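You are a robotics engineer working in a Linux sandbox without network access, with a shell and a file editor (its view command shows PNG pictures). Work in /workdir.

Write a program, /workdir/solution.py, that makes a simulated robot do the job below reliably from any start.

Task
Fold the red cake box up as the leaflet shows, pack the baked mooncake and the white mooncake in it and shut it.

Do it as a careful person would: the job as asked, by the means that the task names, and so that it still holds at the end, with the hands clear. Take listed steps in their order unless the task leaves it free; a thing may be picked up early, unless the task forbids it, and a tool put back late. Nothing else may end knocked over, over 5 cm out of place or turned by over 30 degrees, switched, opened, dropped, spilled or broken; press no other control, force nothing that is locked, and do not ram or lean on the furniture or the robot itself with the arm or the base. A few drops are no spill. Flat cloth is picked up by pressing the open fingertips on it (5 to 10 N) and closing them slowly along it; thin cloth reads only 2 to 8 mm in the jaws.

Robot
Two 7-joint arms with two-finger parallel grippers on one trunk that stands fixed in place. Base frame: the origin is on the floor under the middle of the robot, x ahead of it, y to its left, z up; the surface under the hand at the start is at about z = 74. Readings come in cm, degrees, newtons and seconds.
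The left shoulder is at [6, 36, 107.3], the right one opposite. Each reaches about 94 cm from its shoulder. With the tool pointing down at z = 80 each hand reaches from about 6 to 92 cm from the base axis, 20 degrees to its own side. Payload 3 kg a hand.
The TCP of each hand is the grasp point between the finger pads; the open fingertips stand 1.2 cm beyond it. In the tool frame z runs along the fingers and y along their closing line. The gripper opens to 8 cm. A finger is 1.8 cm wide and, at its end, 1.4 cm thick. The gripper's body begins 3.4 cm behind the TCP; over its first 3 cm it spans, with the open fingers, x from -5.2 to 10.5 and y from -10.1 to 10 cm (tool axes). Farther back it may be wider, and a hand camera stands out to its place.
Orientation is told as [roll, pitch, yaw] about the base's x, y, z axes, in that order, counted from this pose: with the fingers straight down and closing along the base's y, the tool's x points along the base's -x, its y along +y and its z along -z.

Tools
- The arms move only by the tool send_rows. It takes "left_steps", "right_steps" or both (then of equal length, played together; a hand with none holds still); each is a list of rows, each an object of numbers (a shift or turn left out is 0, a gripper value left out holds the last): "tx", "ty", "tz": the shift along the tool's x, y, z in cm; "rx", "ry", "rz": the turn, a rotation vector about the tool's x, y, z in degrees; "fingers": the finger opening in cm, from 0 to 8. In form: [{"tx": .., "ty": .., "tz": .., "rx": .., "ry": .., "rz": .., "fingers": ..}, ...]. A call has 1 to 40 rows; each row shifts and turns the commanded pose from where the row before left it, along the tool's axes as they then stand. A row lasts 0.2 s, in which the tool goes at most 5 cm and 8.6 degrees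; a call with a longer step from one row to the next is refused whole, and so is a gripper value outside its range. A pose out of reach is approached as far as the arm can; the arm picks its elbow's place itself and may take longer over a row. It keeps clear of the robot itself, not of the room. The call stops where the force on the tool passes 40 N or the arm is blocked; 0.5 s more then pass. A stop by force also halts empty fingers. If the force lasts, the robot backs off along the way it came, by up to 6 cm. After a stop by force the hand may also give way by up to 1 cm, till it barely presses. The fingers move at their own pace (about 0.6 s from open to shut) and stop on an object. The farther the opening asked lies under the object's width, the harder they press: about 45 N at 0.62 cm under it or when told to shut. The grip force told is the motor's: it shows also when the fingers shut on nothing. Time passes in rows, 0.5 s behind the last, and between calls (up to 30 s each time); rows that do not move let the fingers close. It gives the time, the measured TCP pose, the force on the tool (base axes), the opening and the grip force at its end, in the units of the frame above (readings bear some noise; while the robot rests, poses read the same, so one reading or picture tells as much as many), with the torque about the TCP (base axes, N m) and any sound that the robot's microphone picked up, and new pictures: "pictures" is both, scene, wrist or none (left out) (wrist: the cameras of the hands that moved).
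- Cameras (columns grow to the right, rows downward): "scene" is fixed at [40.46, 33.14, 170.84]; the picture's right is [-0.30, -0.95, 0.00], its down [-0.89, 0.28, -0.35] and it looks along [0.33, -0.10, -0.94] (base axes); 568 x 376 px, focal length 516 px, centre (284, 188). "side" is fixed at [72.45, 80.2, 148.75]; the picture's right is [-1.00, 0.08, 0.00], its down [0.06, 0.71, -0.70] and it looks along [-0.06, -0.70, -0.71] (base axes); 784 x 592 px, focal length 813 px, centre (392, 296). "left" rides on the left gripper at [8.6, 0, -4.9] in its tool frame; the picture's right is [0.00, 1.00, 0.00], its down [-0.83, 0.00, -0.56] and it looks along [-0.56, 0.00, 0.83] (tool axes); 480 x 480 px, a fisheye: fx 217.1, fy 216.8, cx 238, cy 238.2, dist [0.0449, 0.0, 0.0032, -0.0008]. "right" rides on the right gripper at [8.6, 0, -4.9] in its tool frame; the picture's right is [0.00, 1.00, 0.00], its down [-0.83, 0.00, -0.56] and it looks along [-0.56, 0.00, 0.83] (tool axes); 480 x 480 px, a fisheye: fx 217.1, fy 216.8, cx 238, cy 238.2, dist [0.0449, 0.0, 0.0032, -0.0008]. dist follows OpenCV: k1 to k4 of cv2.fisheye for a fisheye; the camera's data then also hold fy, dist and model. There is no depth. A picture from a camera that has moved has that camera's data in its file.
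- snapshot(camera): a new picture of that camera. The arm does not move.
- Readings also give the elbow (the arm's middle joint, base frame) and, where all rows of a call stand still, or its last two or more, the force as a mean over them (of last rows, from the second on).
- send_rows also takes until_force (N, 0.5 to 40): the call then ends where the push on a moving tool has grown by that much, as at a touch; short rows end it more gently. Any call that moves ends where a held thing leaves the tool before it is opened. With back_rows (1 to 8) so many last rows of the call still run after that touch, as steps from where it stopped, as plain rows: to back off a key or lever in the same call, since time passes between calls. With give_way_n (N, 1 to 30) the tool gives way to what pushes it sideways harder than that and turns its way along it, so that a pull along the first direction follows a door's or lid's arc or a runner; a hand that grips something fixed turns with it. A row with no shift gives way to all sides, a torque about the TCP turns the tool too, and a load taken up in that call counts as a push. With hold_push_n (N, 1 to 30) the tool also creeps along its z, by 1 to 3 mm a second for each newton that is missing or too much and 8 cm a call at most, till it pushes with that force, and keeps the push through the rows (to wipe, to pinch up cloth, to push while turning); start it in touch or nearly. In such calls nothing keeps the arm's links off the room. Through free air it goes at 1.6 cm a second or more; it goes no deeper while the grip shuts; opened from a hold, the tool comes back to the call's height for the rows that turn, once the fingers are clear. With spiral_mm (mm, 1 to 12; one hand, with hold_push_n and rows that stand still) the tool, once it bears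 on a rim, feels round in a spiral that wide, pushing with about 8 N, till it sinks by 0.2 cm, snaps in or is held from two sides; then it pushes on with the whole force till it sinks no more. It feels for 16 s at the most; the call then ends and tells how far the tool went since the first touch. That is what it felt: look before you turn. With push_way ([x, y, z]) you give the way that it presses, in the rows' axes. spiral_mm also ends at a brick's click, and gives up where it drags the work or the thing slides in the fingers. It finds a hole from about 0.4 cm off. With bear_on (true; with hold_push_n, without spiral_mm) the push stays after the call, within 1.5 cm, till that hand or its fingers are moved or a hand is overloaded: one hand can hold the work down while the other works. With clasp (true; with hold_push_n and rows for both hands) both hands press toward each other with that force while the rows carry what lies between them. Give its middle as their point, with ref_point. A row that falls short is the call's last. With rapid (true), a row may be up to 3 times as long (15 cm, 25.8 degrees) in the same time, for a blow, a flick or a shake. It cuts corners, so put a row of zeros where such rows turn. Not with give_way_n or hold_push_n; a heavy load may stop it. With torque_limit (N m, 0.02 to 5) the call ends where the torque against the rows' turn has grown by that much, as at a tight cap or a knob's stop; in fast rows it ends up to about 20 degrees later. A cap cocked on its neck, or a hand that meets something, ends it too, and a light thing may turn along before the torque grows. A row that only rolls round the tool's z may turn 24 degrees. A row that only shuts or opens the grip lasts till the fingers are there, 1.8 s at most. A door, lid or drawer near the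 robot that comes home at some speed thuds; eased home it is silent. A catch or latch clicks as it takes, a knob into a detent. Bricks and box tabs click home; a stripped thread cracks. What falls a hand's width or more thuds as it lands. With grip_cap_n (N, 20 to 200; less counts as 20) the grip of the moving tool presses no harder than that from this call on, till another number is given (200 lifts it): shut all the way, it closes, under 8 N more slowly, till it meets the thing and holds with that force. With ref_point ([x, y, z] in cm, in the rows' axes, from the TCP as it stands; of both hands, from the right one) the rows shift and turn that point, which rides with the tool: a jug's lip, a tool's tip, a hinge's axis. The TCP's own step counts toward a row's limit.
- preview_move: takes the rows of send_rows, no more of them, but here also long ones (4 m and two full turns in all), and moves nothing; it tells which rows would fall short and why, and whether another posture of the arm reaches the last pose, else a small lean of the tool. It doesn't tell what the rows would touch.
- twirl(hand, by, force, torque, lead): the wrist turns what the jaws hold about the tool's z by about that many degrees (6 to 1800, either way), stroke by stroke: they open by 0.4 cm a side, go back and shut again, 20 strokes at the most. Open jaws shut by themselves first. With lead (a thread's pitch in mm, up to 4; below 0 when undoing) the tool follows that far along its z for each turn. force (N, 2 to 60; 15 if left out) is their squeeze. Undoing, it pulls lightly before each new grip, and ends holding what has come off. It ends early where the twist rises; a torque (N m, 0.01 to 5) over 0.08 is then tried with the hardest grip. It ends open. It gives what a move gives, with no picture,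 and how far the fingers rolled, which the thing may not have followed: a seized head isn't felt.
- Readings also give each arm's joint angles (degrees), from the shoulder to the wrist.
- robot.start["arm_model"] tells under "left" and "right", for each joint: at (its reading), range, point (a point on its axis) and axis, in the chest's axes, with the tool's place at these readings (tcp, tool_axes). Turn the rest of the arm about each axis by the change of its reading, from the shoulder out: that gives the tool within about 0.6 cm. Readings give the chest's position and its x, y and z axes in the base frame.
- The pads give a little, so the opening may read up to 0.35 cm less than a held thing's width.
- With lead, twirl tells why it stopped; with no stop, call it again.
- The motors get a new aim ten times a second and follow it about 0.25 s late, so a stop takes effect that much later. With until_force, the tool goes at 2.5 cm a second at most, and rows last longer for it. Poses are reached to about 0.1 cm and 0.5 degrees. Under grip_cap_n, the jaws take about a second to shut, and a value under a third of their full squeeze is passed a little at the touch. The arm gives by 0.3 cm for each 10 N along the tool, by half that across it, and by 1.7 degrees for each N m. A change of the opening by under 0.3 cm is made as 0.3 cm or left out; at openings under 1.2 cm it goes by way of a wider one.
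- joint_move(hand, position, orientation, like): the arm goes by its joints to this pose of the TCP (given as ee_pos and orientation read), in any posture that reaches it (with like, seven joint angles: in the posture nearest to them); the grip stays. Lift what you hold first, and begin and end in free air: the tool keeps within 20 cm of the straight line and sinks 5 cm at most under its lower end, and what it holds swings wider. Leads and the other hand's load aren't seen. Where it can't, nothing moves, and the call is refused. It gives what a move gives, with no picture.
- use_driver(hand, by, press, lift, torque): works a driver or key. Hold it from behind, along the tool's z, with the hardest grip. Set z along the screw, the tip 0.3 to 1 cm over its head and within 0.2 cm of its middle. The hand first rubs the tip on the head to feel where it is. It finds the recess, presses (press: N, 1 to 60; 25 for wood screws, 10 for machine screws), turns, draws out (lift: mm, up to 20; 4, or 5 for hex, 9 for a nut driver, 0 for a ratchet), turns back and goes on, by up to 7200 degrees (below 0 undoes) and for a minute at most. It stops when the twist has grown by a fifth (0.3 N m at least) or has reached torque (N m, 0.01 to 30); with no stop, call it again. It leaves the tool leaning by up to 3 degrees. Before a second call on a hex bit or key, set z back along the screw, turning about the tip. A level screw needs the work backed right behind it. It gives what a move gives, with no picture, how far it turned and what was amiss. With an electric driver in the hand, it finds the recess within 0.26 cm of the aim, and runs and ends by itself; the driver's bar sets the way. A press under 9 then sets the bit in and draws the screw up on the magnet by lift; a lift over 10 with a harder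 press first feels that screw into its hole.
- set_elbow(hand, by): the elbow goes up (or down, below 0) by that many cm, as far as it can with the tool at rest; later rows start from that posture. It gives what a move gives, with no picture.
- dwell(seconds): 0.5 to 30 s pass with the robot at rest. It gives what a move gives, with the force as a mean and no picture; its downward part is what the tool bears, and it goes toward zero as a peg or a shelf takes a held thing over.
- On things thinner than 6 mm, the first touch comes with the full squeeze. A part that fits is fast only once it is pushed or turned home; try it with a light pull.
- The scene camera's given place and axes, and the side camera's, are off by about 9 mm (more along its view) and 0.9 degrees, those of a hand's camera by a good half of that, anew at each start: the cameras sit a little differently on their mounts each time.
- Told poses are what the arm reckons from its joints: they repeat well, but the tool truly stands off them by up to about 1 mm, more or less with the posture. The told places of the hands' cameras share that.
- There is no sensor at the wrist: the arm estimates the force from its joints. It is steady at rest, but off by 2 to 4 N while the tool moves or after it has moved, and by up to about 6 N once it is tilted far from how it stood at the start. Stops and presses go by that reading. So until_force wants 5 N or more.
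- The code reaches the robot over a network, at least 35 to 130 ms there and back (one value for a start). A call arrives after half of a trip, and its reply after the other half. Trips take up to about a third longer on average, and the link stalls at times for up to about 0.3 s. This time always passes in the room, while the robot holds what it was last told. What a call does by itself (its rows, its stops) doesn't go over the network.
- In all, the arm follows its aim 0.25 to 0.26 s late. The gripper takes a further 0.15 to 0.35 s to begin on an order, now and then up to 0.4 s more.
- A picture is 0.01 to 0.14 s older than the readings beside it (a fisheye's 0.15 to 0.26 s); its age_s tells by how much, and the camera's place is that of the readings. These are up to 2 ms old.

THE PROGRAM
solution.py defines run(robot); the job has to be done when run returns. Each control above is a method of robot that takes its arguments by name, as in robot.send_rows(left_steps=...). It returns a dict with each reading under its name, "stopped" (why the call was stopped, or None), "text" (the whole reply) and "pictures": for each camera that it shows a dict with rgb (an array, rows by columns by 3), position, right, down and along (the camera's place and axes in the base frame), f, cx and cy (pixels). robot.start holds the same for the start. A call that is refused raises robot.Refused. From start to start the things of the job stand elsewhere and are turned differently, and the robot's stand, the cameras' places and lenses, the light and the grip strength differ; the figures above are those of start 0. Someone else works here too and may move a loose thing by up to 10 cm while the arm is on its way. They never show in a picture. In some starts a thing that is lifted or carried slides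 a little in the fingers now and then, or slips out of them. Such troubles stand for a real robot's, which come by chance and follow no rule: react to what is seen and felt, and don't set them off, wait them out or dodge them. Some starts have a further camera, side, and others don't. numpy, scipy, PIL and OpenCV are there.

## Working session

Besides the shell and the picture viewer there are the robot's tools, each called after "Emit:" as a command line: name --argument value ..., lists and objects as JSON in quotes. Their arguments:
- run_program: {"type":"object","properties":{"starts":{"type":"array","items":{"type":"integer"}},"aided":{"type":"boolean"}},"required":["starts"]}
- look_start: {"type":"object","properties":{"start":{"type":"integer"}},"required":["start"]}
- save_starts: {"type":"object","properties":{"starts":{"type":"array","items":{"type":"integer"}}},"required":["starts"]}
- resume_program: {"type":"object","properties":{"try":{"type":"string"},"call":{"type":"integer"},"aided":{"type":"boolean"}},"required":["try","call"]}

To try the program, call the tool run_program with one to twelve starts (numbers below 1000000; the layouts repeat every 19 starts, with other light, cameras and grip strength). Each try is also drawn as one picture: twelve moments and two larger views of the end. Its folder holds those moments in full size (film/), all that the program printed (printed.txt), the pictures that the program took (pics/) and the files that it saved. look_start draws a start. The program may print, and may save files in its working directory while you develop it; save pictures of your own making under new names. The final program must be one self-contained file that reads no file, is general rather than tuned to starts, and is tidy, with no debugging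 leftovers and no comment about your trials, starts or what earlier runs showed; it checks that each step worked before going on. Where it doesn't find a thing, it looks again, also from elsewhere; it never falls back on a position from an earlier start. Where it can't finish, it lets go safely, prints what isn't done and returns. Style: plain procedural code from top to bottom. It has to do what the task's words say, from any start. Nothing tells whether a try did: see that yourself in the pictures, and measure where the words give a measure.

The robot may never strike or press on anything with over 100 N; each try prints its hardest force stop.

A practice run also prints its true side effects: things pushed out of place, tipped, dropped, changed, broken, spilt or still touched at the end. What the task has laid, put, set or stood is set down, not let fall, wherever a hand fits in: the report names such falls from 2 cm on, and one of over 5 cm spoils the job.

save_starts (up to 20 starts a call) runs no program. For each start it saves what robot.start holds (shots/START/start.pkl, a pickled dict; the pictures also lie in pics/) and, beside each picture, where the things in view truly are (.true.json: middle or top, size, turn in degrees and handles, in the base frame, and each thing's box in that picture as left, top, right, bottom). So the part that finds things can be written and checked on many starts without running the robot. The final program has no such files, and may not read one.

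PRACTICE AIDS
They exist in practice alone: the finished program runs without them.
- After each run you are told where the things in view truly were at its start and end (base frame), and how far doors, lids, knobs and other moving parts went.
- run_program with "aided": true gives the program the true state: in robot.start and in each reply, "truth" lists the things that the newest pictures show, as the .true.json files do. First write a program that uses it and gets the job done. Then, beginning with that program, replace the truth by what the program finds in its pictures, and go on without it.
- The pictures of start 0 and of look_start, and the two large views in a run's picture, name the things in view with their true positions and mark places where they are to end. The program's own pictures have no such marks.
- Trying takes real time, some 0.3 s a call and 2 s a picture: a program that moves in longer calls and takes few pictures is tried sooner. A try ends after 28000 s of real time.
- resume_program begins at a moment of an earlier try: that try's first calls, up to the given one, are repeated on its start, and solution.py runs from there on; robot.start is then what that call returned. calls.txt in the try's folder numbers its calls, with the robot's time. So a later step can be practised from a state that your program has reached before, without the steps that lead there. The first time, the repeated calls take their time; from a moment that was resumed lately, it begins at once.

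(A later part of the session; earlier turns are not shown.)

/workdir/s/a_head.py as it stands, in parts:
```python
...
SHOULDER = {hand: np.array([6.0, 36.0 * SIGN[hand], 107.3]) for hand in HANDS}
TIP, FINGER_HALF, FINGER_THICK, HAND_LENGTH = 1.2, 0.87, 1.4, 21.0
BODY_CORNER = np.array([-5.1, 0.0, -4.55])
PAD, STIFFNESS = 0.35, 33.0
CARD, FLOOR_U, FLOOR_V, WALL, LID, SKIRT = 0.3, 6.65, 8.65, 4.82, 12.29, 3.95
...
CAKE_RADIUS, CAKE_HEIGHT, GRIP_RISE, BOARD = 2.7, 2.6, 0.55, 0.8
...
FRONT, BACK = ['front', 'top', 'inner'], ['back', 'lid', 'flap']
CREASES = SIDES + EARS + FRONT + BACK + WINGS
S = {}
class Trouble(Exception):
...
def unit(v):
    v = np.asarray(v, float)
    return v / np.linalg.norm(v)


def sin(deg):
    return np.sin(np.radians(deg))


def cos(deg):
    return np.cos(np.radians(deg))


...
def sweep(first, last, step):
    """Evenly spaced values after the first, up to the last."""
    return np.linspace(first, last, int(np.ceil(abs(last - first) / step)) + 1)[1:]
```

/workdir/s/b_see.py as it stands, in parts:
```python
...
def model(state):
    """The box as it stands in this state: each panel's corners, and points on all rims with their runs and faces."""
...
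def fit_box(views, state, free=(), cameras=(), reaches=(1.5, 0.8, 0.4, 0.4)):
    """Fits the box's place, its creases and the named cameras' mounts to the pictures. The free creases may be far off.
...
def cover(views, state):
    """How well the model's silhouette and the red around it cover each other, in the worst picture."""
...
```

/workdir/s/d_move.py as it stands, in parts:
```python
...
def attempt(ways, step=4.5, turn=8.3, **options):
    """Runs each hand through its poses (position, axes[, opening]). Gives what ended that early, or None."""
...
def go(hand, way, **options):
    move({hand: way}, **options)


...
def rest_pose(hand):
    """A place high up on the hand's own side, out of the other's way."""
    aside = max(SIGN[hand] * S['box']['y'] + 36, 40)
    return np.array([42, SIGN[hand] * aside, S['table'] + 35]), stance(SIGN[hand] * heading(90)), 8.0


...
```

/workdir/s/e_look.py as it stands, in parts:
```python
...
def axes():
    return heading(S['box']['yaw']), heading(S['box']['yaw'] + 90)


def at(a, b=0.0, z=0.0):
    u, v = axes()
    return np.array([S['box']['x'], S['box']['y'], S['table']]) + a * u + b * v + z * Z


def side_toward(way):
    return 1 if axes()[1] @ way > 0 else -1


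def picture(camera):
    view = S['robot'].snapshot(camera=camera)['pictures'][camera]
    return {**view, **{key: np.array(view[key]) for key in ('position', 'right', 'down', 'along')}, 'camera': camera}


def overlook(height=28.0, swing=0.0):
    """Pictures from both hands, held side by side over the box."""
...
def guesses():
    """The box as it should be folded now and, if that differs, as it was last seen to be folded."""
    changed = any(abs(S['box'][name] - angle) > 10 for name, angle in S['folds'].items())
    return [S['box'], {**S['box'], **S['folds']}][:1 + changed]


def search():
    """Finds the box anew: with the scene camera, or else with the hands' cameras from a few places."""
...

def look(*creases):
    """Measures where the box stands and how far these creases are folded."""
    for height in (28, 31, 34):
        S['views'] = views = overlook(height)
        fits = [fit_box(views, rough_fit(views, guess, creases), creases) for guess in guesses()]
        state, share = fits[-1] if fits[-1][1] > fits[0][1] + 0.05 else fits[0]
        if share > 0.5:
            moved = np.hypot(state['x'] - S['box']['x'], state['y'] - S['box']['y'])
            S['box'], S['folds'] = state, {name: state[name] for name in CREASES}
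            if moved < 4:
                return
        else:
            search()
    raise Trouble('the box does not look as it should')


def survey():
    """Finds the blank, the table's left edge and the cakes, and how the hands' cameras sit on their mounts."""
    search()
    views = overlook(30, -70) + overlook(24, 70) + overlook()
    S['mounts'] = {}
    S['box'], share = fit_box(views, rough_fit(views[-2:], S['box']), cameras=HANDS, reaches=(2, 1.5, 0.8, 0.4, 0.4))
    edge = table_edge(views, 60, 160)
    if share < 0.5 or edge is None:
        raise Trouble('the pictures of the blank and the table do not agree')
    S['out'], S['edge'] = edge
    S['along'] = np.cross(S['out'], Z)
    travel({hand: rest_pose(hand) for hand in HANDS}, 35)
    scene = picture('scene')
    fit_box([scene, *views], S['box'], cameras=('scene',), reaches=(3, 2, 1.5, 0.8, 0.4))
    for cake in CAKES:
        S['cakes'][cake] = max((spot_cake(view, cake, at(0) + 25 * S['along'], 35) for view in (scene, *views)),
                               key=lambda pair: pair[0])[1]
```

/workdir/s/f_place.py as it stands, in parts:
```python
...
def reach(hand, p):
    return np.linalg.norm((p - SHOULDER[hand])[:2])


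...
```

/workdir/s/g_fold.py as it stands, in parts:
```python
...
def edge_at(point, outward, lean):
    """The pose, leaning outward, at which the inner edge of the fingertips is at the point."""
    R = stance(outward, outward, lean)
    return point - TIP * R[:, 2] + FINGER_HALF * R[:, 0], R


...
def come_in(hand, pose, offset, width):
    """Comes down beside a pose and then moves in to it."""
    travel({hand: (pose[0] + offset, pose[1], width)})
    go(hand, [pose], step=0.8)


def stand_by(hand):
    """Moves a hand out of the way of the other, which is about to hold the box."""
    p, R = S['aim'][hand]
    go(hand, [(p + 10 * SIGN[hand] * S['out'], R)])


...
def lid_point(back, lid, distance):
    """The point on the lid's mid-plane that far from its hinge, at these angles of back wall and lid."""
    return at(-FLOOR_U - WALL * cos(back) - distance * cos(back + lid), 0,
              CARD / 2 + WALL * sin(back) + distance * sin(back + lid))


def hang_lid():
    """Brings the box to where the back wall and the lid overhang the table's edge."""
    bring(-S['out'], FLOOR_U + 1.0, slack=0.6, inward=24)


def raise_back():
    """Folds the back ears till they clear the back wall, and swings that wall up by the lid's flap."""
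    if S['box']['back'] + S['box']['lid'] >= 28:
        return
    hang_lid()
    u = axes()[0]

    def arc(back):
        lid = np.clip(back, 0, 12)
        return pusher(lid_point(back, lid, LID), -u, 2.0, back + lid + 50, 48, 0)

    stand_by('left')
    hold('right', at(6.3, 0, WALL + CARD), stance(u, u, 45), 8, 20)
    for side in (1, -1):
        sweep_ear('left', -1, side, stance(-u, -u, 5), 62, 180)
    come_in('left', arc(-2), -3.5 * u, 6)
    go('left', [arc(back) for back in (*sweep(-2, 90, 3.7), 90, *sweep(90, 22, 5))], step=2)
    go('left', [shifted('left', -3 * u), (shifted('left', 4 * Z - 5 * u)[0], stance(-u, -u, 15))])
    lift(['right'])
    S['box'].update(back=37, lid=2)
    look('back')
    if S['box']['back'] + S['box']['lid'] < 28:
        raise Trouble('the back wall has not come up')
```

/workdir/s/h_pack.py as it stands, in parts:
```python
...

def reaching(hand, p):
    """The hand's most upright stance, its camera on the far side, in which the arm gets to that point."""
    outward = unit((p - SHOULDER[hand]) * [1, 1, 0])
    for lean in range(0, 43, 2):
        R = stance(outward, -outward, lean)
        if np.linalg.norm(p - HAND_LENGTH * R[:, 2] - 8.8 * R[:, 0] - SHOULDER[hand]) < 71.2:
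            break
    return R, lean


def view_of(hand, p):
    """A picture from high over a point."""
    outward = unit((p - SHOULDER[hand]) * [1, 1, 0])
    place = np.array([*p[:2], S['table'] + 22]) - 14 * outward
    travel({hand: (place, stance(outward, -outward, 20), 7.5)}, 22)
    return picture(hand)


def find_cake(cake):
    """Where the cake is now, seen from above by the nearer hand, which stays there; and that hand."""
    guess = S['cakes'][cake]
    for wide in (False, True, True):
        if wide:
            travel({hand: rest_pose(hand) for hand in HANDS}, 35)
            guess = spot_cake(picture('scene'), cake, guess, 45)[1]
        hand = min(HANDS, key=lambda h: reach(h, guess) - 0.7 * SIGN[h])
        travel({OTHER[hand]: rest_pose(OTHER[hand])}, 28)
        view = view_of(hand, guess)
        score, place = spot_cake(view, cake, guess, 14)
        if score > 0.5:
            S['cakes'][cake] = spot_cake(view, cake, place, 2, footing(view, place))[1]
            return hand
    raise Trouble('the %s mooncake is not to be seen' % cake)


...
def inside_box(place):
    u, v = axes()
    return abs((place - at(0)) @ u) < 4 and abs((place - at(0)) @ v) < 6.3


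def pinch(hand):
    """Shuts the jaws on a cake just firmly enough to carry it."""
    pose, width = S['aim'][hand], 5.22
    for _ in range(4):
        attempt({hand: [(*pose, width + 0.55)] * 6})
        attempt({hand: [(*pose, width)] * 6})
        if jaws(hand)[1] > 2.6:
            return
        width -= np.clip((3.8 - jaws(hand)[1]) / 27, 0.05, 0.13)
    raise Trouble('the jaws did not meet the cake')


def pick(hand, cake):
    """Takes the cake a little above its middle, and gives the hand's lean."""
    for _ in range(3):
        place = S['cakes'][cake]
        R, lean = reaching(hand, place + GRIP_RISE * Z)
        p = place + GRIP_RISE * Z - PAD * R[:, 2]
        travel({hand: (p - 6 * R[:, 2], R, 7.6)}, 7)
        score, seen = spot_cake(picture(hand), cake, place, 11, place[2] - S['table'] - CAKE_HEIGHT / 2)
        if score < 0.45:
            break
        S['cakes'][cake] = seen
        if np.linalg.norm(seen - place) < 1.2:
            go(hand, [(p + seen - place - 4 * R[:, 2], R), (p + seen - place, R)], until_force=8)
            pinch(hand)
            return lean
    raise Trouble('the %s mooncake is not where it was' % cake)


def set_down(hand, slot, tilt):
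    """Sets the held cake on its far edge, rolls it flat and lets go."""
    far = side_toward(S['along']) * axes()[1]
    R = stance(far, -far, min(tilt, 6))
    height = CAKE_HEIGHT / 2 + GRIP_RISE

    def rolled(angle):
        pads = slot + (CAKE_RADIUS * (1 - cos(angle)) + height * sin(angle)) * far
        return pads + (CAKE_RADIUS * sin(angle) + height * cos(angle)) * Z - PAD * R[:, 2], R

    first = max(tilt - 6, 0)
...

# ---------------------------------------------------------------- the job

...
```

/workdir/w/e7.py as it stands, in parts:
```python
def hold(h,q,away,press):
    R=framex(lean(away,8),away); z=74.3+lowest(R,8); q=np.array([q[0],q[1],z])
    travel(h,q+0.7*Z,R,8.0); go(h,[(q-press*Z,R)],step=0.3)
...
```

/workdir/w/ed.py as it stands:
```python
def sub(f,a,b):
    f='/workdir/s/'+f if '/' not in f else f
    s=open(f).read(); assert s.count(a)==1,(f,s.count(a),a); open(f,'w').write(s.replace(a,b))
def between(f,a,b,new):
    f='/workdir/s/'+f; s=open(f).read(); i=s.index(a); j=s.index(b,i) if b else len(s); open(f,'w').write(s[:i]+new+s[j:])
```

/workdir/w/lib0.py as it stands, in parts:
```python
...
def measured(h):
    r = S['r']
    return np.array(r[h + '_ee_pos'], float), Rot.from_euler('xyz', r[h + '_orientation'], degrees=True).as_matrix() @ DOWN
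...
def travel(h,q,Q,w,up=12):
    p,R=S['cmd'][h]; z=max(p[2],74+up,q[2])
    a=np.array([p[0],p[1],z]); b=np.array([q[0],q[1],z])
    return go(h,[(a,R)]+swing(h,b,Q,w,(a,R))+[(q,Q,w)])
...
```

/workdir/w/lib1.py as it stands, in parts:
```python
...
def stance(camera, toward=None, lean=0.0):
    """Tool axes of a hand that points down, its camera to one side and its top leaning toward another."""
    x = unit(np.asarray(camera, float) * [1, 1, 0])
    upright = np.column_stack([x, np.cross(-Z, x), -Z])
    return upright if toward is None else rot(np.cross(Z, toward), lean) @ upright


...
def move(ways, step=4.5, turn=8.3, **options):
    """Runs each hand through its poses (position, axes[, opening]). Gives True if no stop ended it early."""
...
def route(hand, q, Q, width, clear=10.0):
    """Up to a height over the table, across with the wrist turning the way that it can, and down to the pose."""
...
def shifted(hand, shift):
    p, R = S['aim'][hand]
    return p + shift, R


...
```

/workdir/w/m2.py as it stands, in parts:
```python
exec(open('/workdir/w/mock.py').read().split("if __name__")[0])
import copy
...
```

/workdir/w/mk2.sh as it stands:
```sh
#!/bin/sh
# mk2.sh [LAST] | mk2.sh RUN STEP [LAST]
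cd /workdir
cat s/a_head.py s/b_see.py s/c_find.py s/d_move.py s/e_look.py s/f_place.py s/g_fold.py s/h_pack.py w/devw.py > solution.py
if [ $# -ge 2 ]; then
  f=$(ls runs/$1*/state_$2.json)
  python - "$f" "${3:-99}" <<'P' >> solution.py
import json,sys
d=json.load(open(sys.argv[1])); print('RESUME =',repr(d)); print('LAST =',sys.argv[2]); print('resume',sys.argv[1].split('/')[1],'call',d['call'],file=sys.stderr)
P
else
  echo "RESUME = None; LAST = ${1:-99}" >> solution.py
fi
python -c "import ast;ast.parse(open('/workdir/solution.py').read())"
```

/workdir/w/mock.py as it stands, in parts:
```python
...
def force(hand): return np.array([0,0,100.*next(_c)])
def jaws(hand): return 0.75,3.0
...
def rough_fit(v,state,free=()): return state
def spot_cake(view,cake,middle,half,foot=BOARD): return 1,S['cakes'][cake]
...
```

```bash
cd /workdir; cat > w/e1.py <<'P'
exec(open('/workdir/w/ed.py').read())
between('e_look.py','def look(','def survey(','''def look(*creases):
    """Measures where the box stands and how far these creases are folded."""
    for height in (28, 31, 34):
        S['views'] = views = overlook(height)
        fits = []
        for guess in guesses():
            state, share = fit_box(views, rough_fit(views, guess, creases), creases)
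            if share > 0.45 and cover(views, state) > 0.7:
                found = {name: state[name] for name in ('x', 'y', 'yaw', *creases)}
                fits.append((share + cover(views, state) - 0.07 * len(fits), {**guess, **found}))
        if fits:
            state = max(fits, key=lambda pair: pair[0])[1]
            moved = np.hypot(state['x'] - S['box']['x'], state['y'] - S['box']['y'])
            S['box'], S['folds'] = state, {name: state[name] for name in CREASES}
            if moved < 4:
                return
        else:
            search()
    raise Trouble('the box does not look as it should')


''')
sub('g_fold.py',"hold('right', at(6.3, 0, WALL + CARD), stance(u, u, 45), 8, 20)","hold('right', at(6.5, 0, WALL + CARD), stance(u, u, 45), 8, 20)")
sub('g_fold.py',"go('left', [shifted('left', -3 * u), (shifted('left', 4 * Z - 5 * u)[0], stance(-u, -u, 15))])","attempt({'left': [shifted('left', -2 * u), (shifted('left', 4 * Z - 3 * u)[0], stance(-u, -u, 10))]})")
between('h_pack.py','def reaching(','def find_cake(','''def reaching(hand, p):
    """The hand's most upright stance, its camera on the far side, in which the arm gets to that point."""
    outward = unit((p - SHOULDER[hand]) * [1, 1, 0])
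    for lean in range(0, 45, 2):
        R = stance(outward, -outward, lean)
        if np.linalg.norm(p - HAND_LENGTH * R[:, 2] - 8.8 * R[:, 0] - SHOULDER[hand]) < 71.2:
            break
    return R, lean


def view_of(hand, p):
    """A picture from high over a point."""
    outward, short = unit((p - SHOULDER[hand]) * [1, 1, 0]), np.clip(reach(hand, p) - 55, 0, 14)
    place = np.array([*p[:2], S['table'] + 22]) - short * outward
    travel({hand: (place, stance(outward, -outward, 1.4 * short), 7.5)}, 22)
    return picture(hand)


''')
between('h_pack.py','def pinch(','# ---------------------------------------------------------------- the job','''def pinch(hand):
    """Shuts the jaws on a cake just firmly enough to carry it."""
    pose, width = S['aim'][hand], 5.22
    for _ in range(6):
        attempt({hand: [(*pose, width + 0.55)] * 6})
        attempt({hand: [(*pose, width)] * 6})
        if jaws(hand)[1] > 3.4:
            return
        width -= np.clip((4.4 - jaws(hand)[1]) / 22, 0.05, 0.12)
    raise Trouble('the jaws did not meet the cake')


def pick(hand, cake):
    """Takes the cake a little above its middle, and gives the hand's lean."""
    for _ in range(3):
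        place = S['cakes'][cake]
        R, lean = reaching(hand, place + GRIP_RISE * Z)
        p = place + GRIP_RISE * Z - PAD * R[:, 2]
        travel({hand: (p - 6 * R[:, 2], R, 7.6)}, 7)
        score, seen = spot_cake(picture(hand), cake, place, 11, place[2] - S['table'] - CAKE_HEIGHT / 2)
        if score < 0.45:
            break
        S['cakes'][cake], p = seen, p + seen - place
        if np.linalg.norm(seen - place) < 1.2:
            fault = attempt({hand: [(p - 4 * R[:, 2], R), (p, R)]}, until_force=8)
            if fault and np.linalg.norm(measured(hand)[0] - p) > 1.1:
                raise Trouble(fault)
            pinch(hand)
            return lean
    raise Trouble('the %s mooncake is not where it was' % cake)


def carry(hand, p, R, height):
    """Carries the held cake to a pose, at that height over the table. The jaws have to feel it all the way."""
    for leg, step in ((slice(0, 1), 1.2), (slice(1, None), 2.5), (slice(0, 0), 1.0)):
        for tries_left in (2, 1, 0):
            fault = attempt({hand: [pose[:2] for pose in route(hand, p, R, 0, height)[leg]] or [(p, R)]}, step, turn=5)
            if jaws(hand)[1] < 0.9:
                raise Trouble('the mooncake has slipped out of the jaws')
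            if not fault:
                break
            if not tries_left:
                raise Trouble(fault)


def set_down(hand, slot, tilt):
    """Takes the held cake just over the walls, sets it on its far edge, rolls it flat and lets go."""
    far = side_toward(S['along']) * axes()[1]
    R, start = stance(far, -far, min(tilt, 6)), S['aim'][hand]
    height = CAKE_HEIGHT / 2 + GRIP_RISE

    def rolled(angle):
        pads = slot + (CAKE_RADIUS * (1 - cos(angle)) + height * sin(angle)) * far
        return pads + (CAKE_RADIUS * sin(angle) + height * cos(angle)) * Z - PAD * R[:, 2], R

    first = max(tilt - 6, 0)
    p = rolled(first)[0]
    clear = p[2] - S['table'] + WALL + 1.5
    try:
        carry(hand, p + 0.5 * Z, R, clear)
        attempt({hand: [rolled(angle) for angle in (first, *sweep(first, 0, 4))]}, step=0.25)
    except Trouble:
        if jaws(hand)[1] >= 0.9:
            carry(hand, *start, clear)
        raise
    attempt({hand: [(*S['aim'][hand], 6.2)] * 5})
    go(hand, [(S['aim'][hand][0] + 8 * Z, R, 6.2)], step=1.5)


def packed_place(cake):
    """Where the last look shows the cake in the box, or None."""
    score, place = max((spot_cake(view, cake, at(0), 12, CARD) for view in S['views']), key=lambda pair: pair[0])
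    return place if score > 0.4 and inside_box(place) else None


def pack(cake):
    if packed_place(cake) is None:
        hand = find_cake(cake)
        taken = [(place - at(0)) @ axes()[1] for place in S['packed'].values()]
        slot = at(-0.17, -3.6 * (np.sign(taken[0]) if taken else side_toward(S['along'])), CARD)
        set_down(hand, slot, pick(hand, cake))
        look()
    place = packed_place(cake)
    if place is None:
        raise Trouble('the %s mooncake is not in the box' % cake)
    S['packed'][cake] = place
    del S['cakes'][cake]


# ---------------------------------------------------------------- shutting

def backer(back, lid, lean, distance):
    """The pose at which the corner of the hand's body bears on the lid's outside, that far from its hinge."""
    u = axes()[0]
    R = stance(-u, -u, lean)
    corner = lid_point(back, lid, distance) - CARD / 2 * (u * sin(back + lid) + Z * cos(back + lid))
    return corner - R @ BODY_CORNER, R


def backed(lid, lean=0.0):
    """As backer, with the fingers against the upright back wall as well."""
    overhang = -BODY_CORNER[0] - FINGER_HALF
    return backer(90, lid, lean, (overhang - 0.2 * cos(lean) + CARD / 2 * cos(lid + lean)) / sin(lid + lean))


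def tucker(lid, flap, lean):
    """The pose at which the fingertips, kept over the front wall's top, hold the flap at that angle to the lid."""
    u, slope, hinge = axes()[0], 90 - lid - flap, lid_point(90, lid, LID)
    gap = CARD / 2 + 2 * FINGER_HALF * max(0, sin(slope + 90 - lean))
    length = min(2.4, hinge[2] - S['table'] - 5.9)
    edge = hinge + length * (u * cos(slope) + Z * sin(slope)) + gap * (Z * cos(slope) - u * sin(slope))
    return edge_at(edge, u, lean)


def tuck():
    """The left hand swings the back wall and the lid over while the right holds the front and then tucks the flap in."""
    hang_lid()
    u = axes()[0]
    stand_by('left')
    hold('right', at(7.3, 0, 4.62), stance(u, u, 45), 8, 17)
    first = min(S['box']['back'] + S['box']['lid'] / 2, 55) - 11
    beyond = (model(S['box'])[1] @ u).min() - 4.3 - backer(first, 0, 52, 6)[0] @ u
    come_in('left', backer(first, 0, 52, 6), beyond * u, 6)
    go('left', [backer(back, 3, np.interp(back, [40, 90], [52, 20]), 6) for back in sweep(first, 90, 5)], step=1.2)
    go('left', [backer(90, 18, 12, 6), backer(90, 28, 8, 5.8)], step=0.5)
    go('left', [backed(42), backed(52), backed(63, -3)], step=0.3)
    go('right', [shifted('right', 0.8 * Z + 0.3 * u), edge_at(at(10, 0, 8.5), u, 48)], step=0.6)
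    go('right', [edge_at(at(10, 0, 11.3), u, 48), tucker(63, 32, 48)], step=1.5)
    go('right', [tucker(63, flap, np.interp(flap, [60, 107], [48, 22])) for flap in (*sweep(32, 108, 4), 108, 108)],
       step=0.4, turn=4)
    idle = force('left')[2]
    for lid, flap in ((67, 108), (71, 109), (75, 108), (79, 102), (82, 95)):
        S['aim']['left'] = measured('left')
        move({'left': [backed(lid, -6)], 'right': [tucker(lid, flap, 22)]}, step=0.3)
        if force('left')[2] > idle + 17:
            raise Trouble('the flap does not go in behind the front wall')
    go('right', [shifted('right', 2.5 * u + 0.5 * Z), shifted('right', 2.5 * u + 3.5 * Z), edge_at(at(3.8, 0, 9), u, 25)],
       step=1)


def shut():
    """Tucks the flap in, unless it is in, and presses the lid home."""
    tucked = S['box']['back'] + S['box']['lid'] > 160
    u = axes()[0]
    if tucked:
        travel({'left': rest_pose('left'), 'right': (*edge_at(at(3.8, 0, 10), u, 25), 8.0)})
    else:
        tuck()
    attempt({'right': [edge_at(at(3.8, 0, 5.6), u, 25)]}, step=0.3, until_force=14)
    go('right', [shifted('right', 0.8 * Z), shifted('right', 7 * Z + 3 * u)], step=0.8)
    if not tucked:
        go('left', [shifted('left', 3 * Z - 0.5 * u), shifted('left', 10 * Z - 8 * u)], step=1)
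    S['box'].update(back=88, lid=92, flap=87)
    look(*BACK)
    if S['box']['back'] + S['box']['lid'] < 173:
        raise Trouble('the lid does not stay shut')


''')
P
python w/e1.py; sed -n 1,200p w/mock.py | grep -n "views\|def look\|spot_cake\|def \(pinch\|jaws\)" | head -20
```

```text
60:def jaws(hand): return 0.75,3.0
62:def look(*c,**k): S['views']=overlook()
64:def spot_cake(view,cake,middle,half,foot=BOARD): return 1,S['cakes'][cake]
```

```bash
cd /workdir; sed -n 50,110p w/mock.py | cut -c1-220
```

```text
            s.t+=0.2; s.check(w)
        s.t+=0.9
        return s.reply(text)
    def dwell(s,seconds): return s.reply('')
    def joint_move(s,hand,position,orientation,like=None):
        p,R=np.array(position),Rot.from_euler('xyz',orientation,degrees=True).as_matrix()@DOWN; s.j[hand]=np.array(like,float)
        for _ in range(3): s.j[hand],miss,s.kin[hand]=B.track(hand,s.j[hand],p,R,0)
        s.cmd[hand]=p,R; s.t+=3; return s.reply('')
_c=itertools.count()
def force(hand): return np.array([0,0,100.*next(_c)])
def jaws(hand): return 0.75,3.0
def picture(c): return {}
def look(*c,**k): S['views']=overlook()
def rough_fit(v,state,free=()): return state
def spot_cake(view,cake,middle,half,foot=BOARD): return 1,S['cakes'][cake]
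def footing(v,p): return BOARD
def survey():
    r=S['robot']; T=GEO[r.i]['T']; b=T['red cake box']; S['box'].update(x=b['centre'][0],y=b['centre'][1],yaw=wrap(b['yaw']-90))
    travel({hand: rest_pose(hand) for hand in HANDS}, 35)
    overlook(30, -70) + overlook(24, 70) + overlook()
    S['out'],S['edge'],S['along']=r.n,r.O@r.n,r.e
    S['cakes']={c:np.array(T[c+' mooncake']['centre']) for c in CAKES}
    travel({hand: rest_pose(hand) for hand in HANDS}, 35)
if os.path.exists('/workdir/w/mock_extra.py'): exec(open('/workdir/w/mock_extra.py').read())
LIM={'arm':4,'leaf':3,'table':0.8,'cake':2.5,'joint':3,'miss':0,'j5':70}
def one(i):
    r=Robot(i); S.clear(); out=[]
    S.update(robot=r,reply=r.start,table=74.0,mounts={},cakes={},packed={},clicks=0,folds={},edge=np.inf,out=heading(90),along=heading(0))
    S['aim']={h:measured(h) for h in HANDS}; S['box']={'x':55.,'y':0.,'yaw':0.,**{n:0. for n in CREASES}}
    for k,(_,step,_c) in enumerate(STEPS[:LAST+1]):
        r.ev={}; r.trace=[]
        try: (survey if k==0 else step)()
        except Trouble as t: out.append('%d.%d TROUBLE %s'%(i,k,t)); break
        if k<FIRST: continue
        o=' '.join('[%s %.1f %s %s]'%(kind,v if kind!='j5' else 180-v,info,w) for kind,(v,info,w) in r.ev.items() if v<LIM[kind])
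        if o: out.append('%d.%d s%.0f %s'%(i,k,(at(0)-r.O)@r.e,o))
        if os.environ.get('TR'):
            for w,g in itertools.groupby(r.trace,key=lambda t:t[0]):
                g=list(g); m=min(g,key=lambda t:t[1][0]); out.append('     %s gap %.1f %s L%s R%s'%(w,*m[1],g[-1][2]['left'],g[-1][2]['right']))
    if os.environ.get('TT'): out.append('%d time %.0f'%(i,r.t))
    return '\n'.join(out)
if __name__=='__main__':
    FIRST,LAST=int(sys.argv[1]),int(sys.argv[2]); from multiprocessing import Pool
    with Pool(2) as p:
        for o in p.imap(one,[int(a) for a in sys.argv[3:]] or range(19)):
            if o: print(o)
```

```bash
cd /workdir; python - <<'P'
exec(open('/workdir/w/ed.py').read())
sub('/workdir/w/mock.py',"def force(hand): return np.array([0,0,100.*next(_c)])","def force(hand): return np.array([0,0,100.*next(_c)*(sys._getframe(1).f_code.co_name=='hold')])")
sub('/workdir/w/mock.py',"def jaws(hand): return 0.75,3.0","def jaws(hand): return 0.75,4.0\n_pp=itertools.count()\ndef packed_place(cake): return at(0,-3.6*side_toward(S['along'])) if next(_pp)%2 else None")
P
OMP_NUM_THREADS=1 timeout 550 python w/mock.py 6 9 0 2 8 14 15 18 | cut -c1-330
```

```text
0.6 s33 [joint 0.0 lj6 raise_back:266] [j5 161.2 l raise_back:267] [miss -6.8 l overlook:28<look]
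0.7 s33 [cake -0.2 lfinger carry:89<set_down]
0.8 s33 [cake -0.1 lfinger carry:89<set_down]
0.9 s33 [arm 2.6 l7/bulge shut:201] [joint 0.0 lj1 tuck:178<shut]
2.7 s26 [cake -0.2 lfinger carry:89<set_down]
2.8 s26 [table 0.6 lcam set_down:113<pack] [cake -0.1 lfinger carry:89<set_down] [joint 0.2 lj2 set_down:118<pack] [miss -11.2 l set_down:119<pack]
2.9 s26 [arm 3.9 l7/bulge shut:201]
8.7 s26 [cake -0.1 lfinger carry:89<set_down]
8.8 s26 [cake -0.2 rfinger carry:89<set_down]
8.9 s26 [arm 2.7 l7/bulge shut:201]
14.7 s27 [cake -0.2 rfinger carry:89<set_down]
14.8 s27 [cake -0.2 rfinger carry:89<set_down]
14.9 s27 [arm 0.4 l7/bulge shut:201] [leaf 2.5 rl7 tuck:179<shut]
15.7 s27 [cake -0.1 rfinger carry:89<set_down]
15.8 s27 [leaf 1.4 rhand pick:77<pack] [cake -0.2 rfinger carry:89<set_down]
15.9 s27 [arm 1.2 l7/bulge shut:201] [leaf 2.5 rl7 tuck:179<shut]
18.7 s26 [leaf -0.7 relbow pinch:58<pick] [cake -0.2 rfinger carry:89<set_down]
18.8 s26 [cake -0.1 lfinger carry:89<set_down]
18.9 s26 [arm 2.8 l7/bulge shut:201] [leaf 2.3 rl7 tuck:179<shut]
```

```bash
cd /workdir; sh w/mk2.sh
```

```text
(no output)
```

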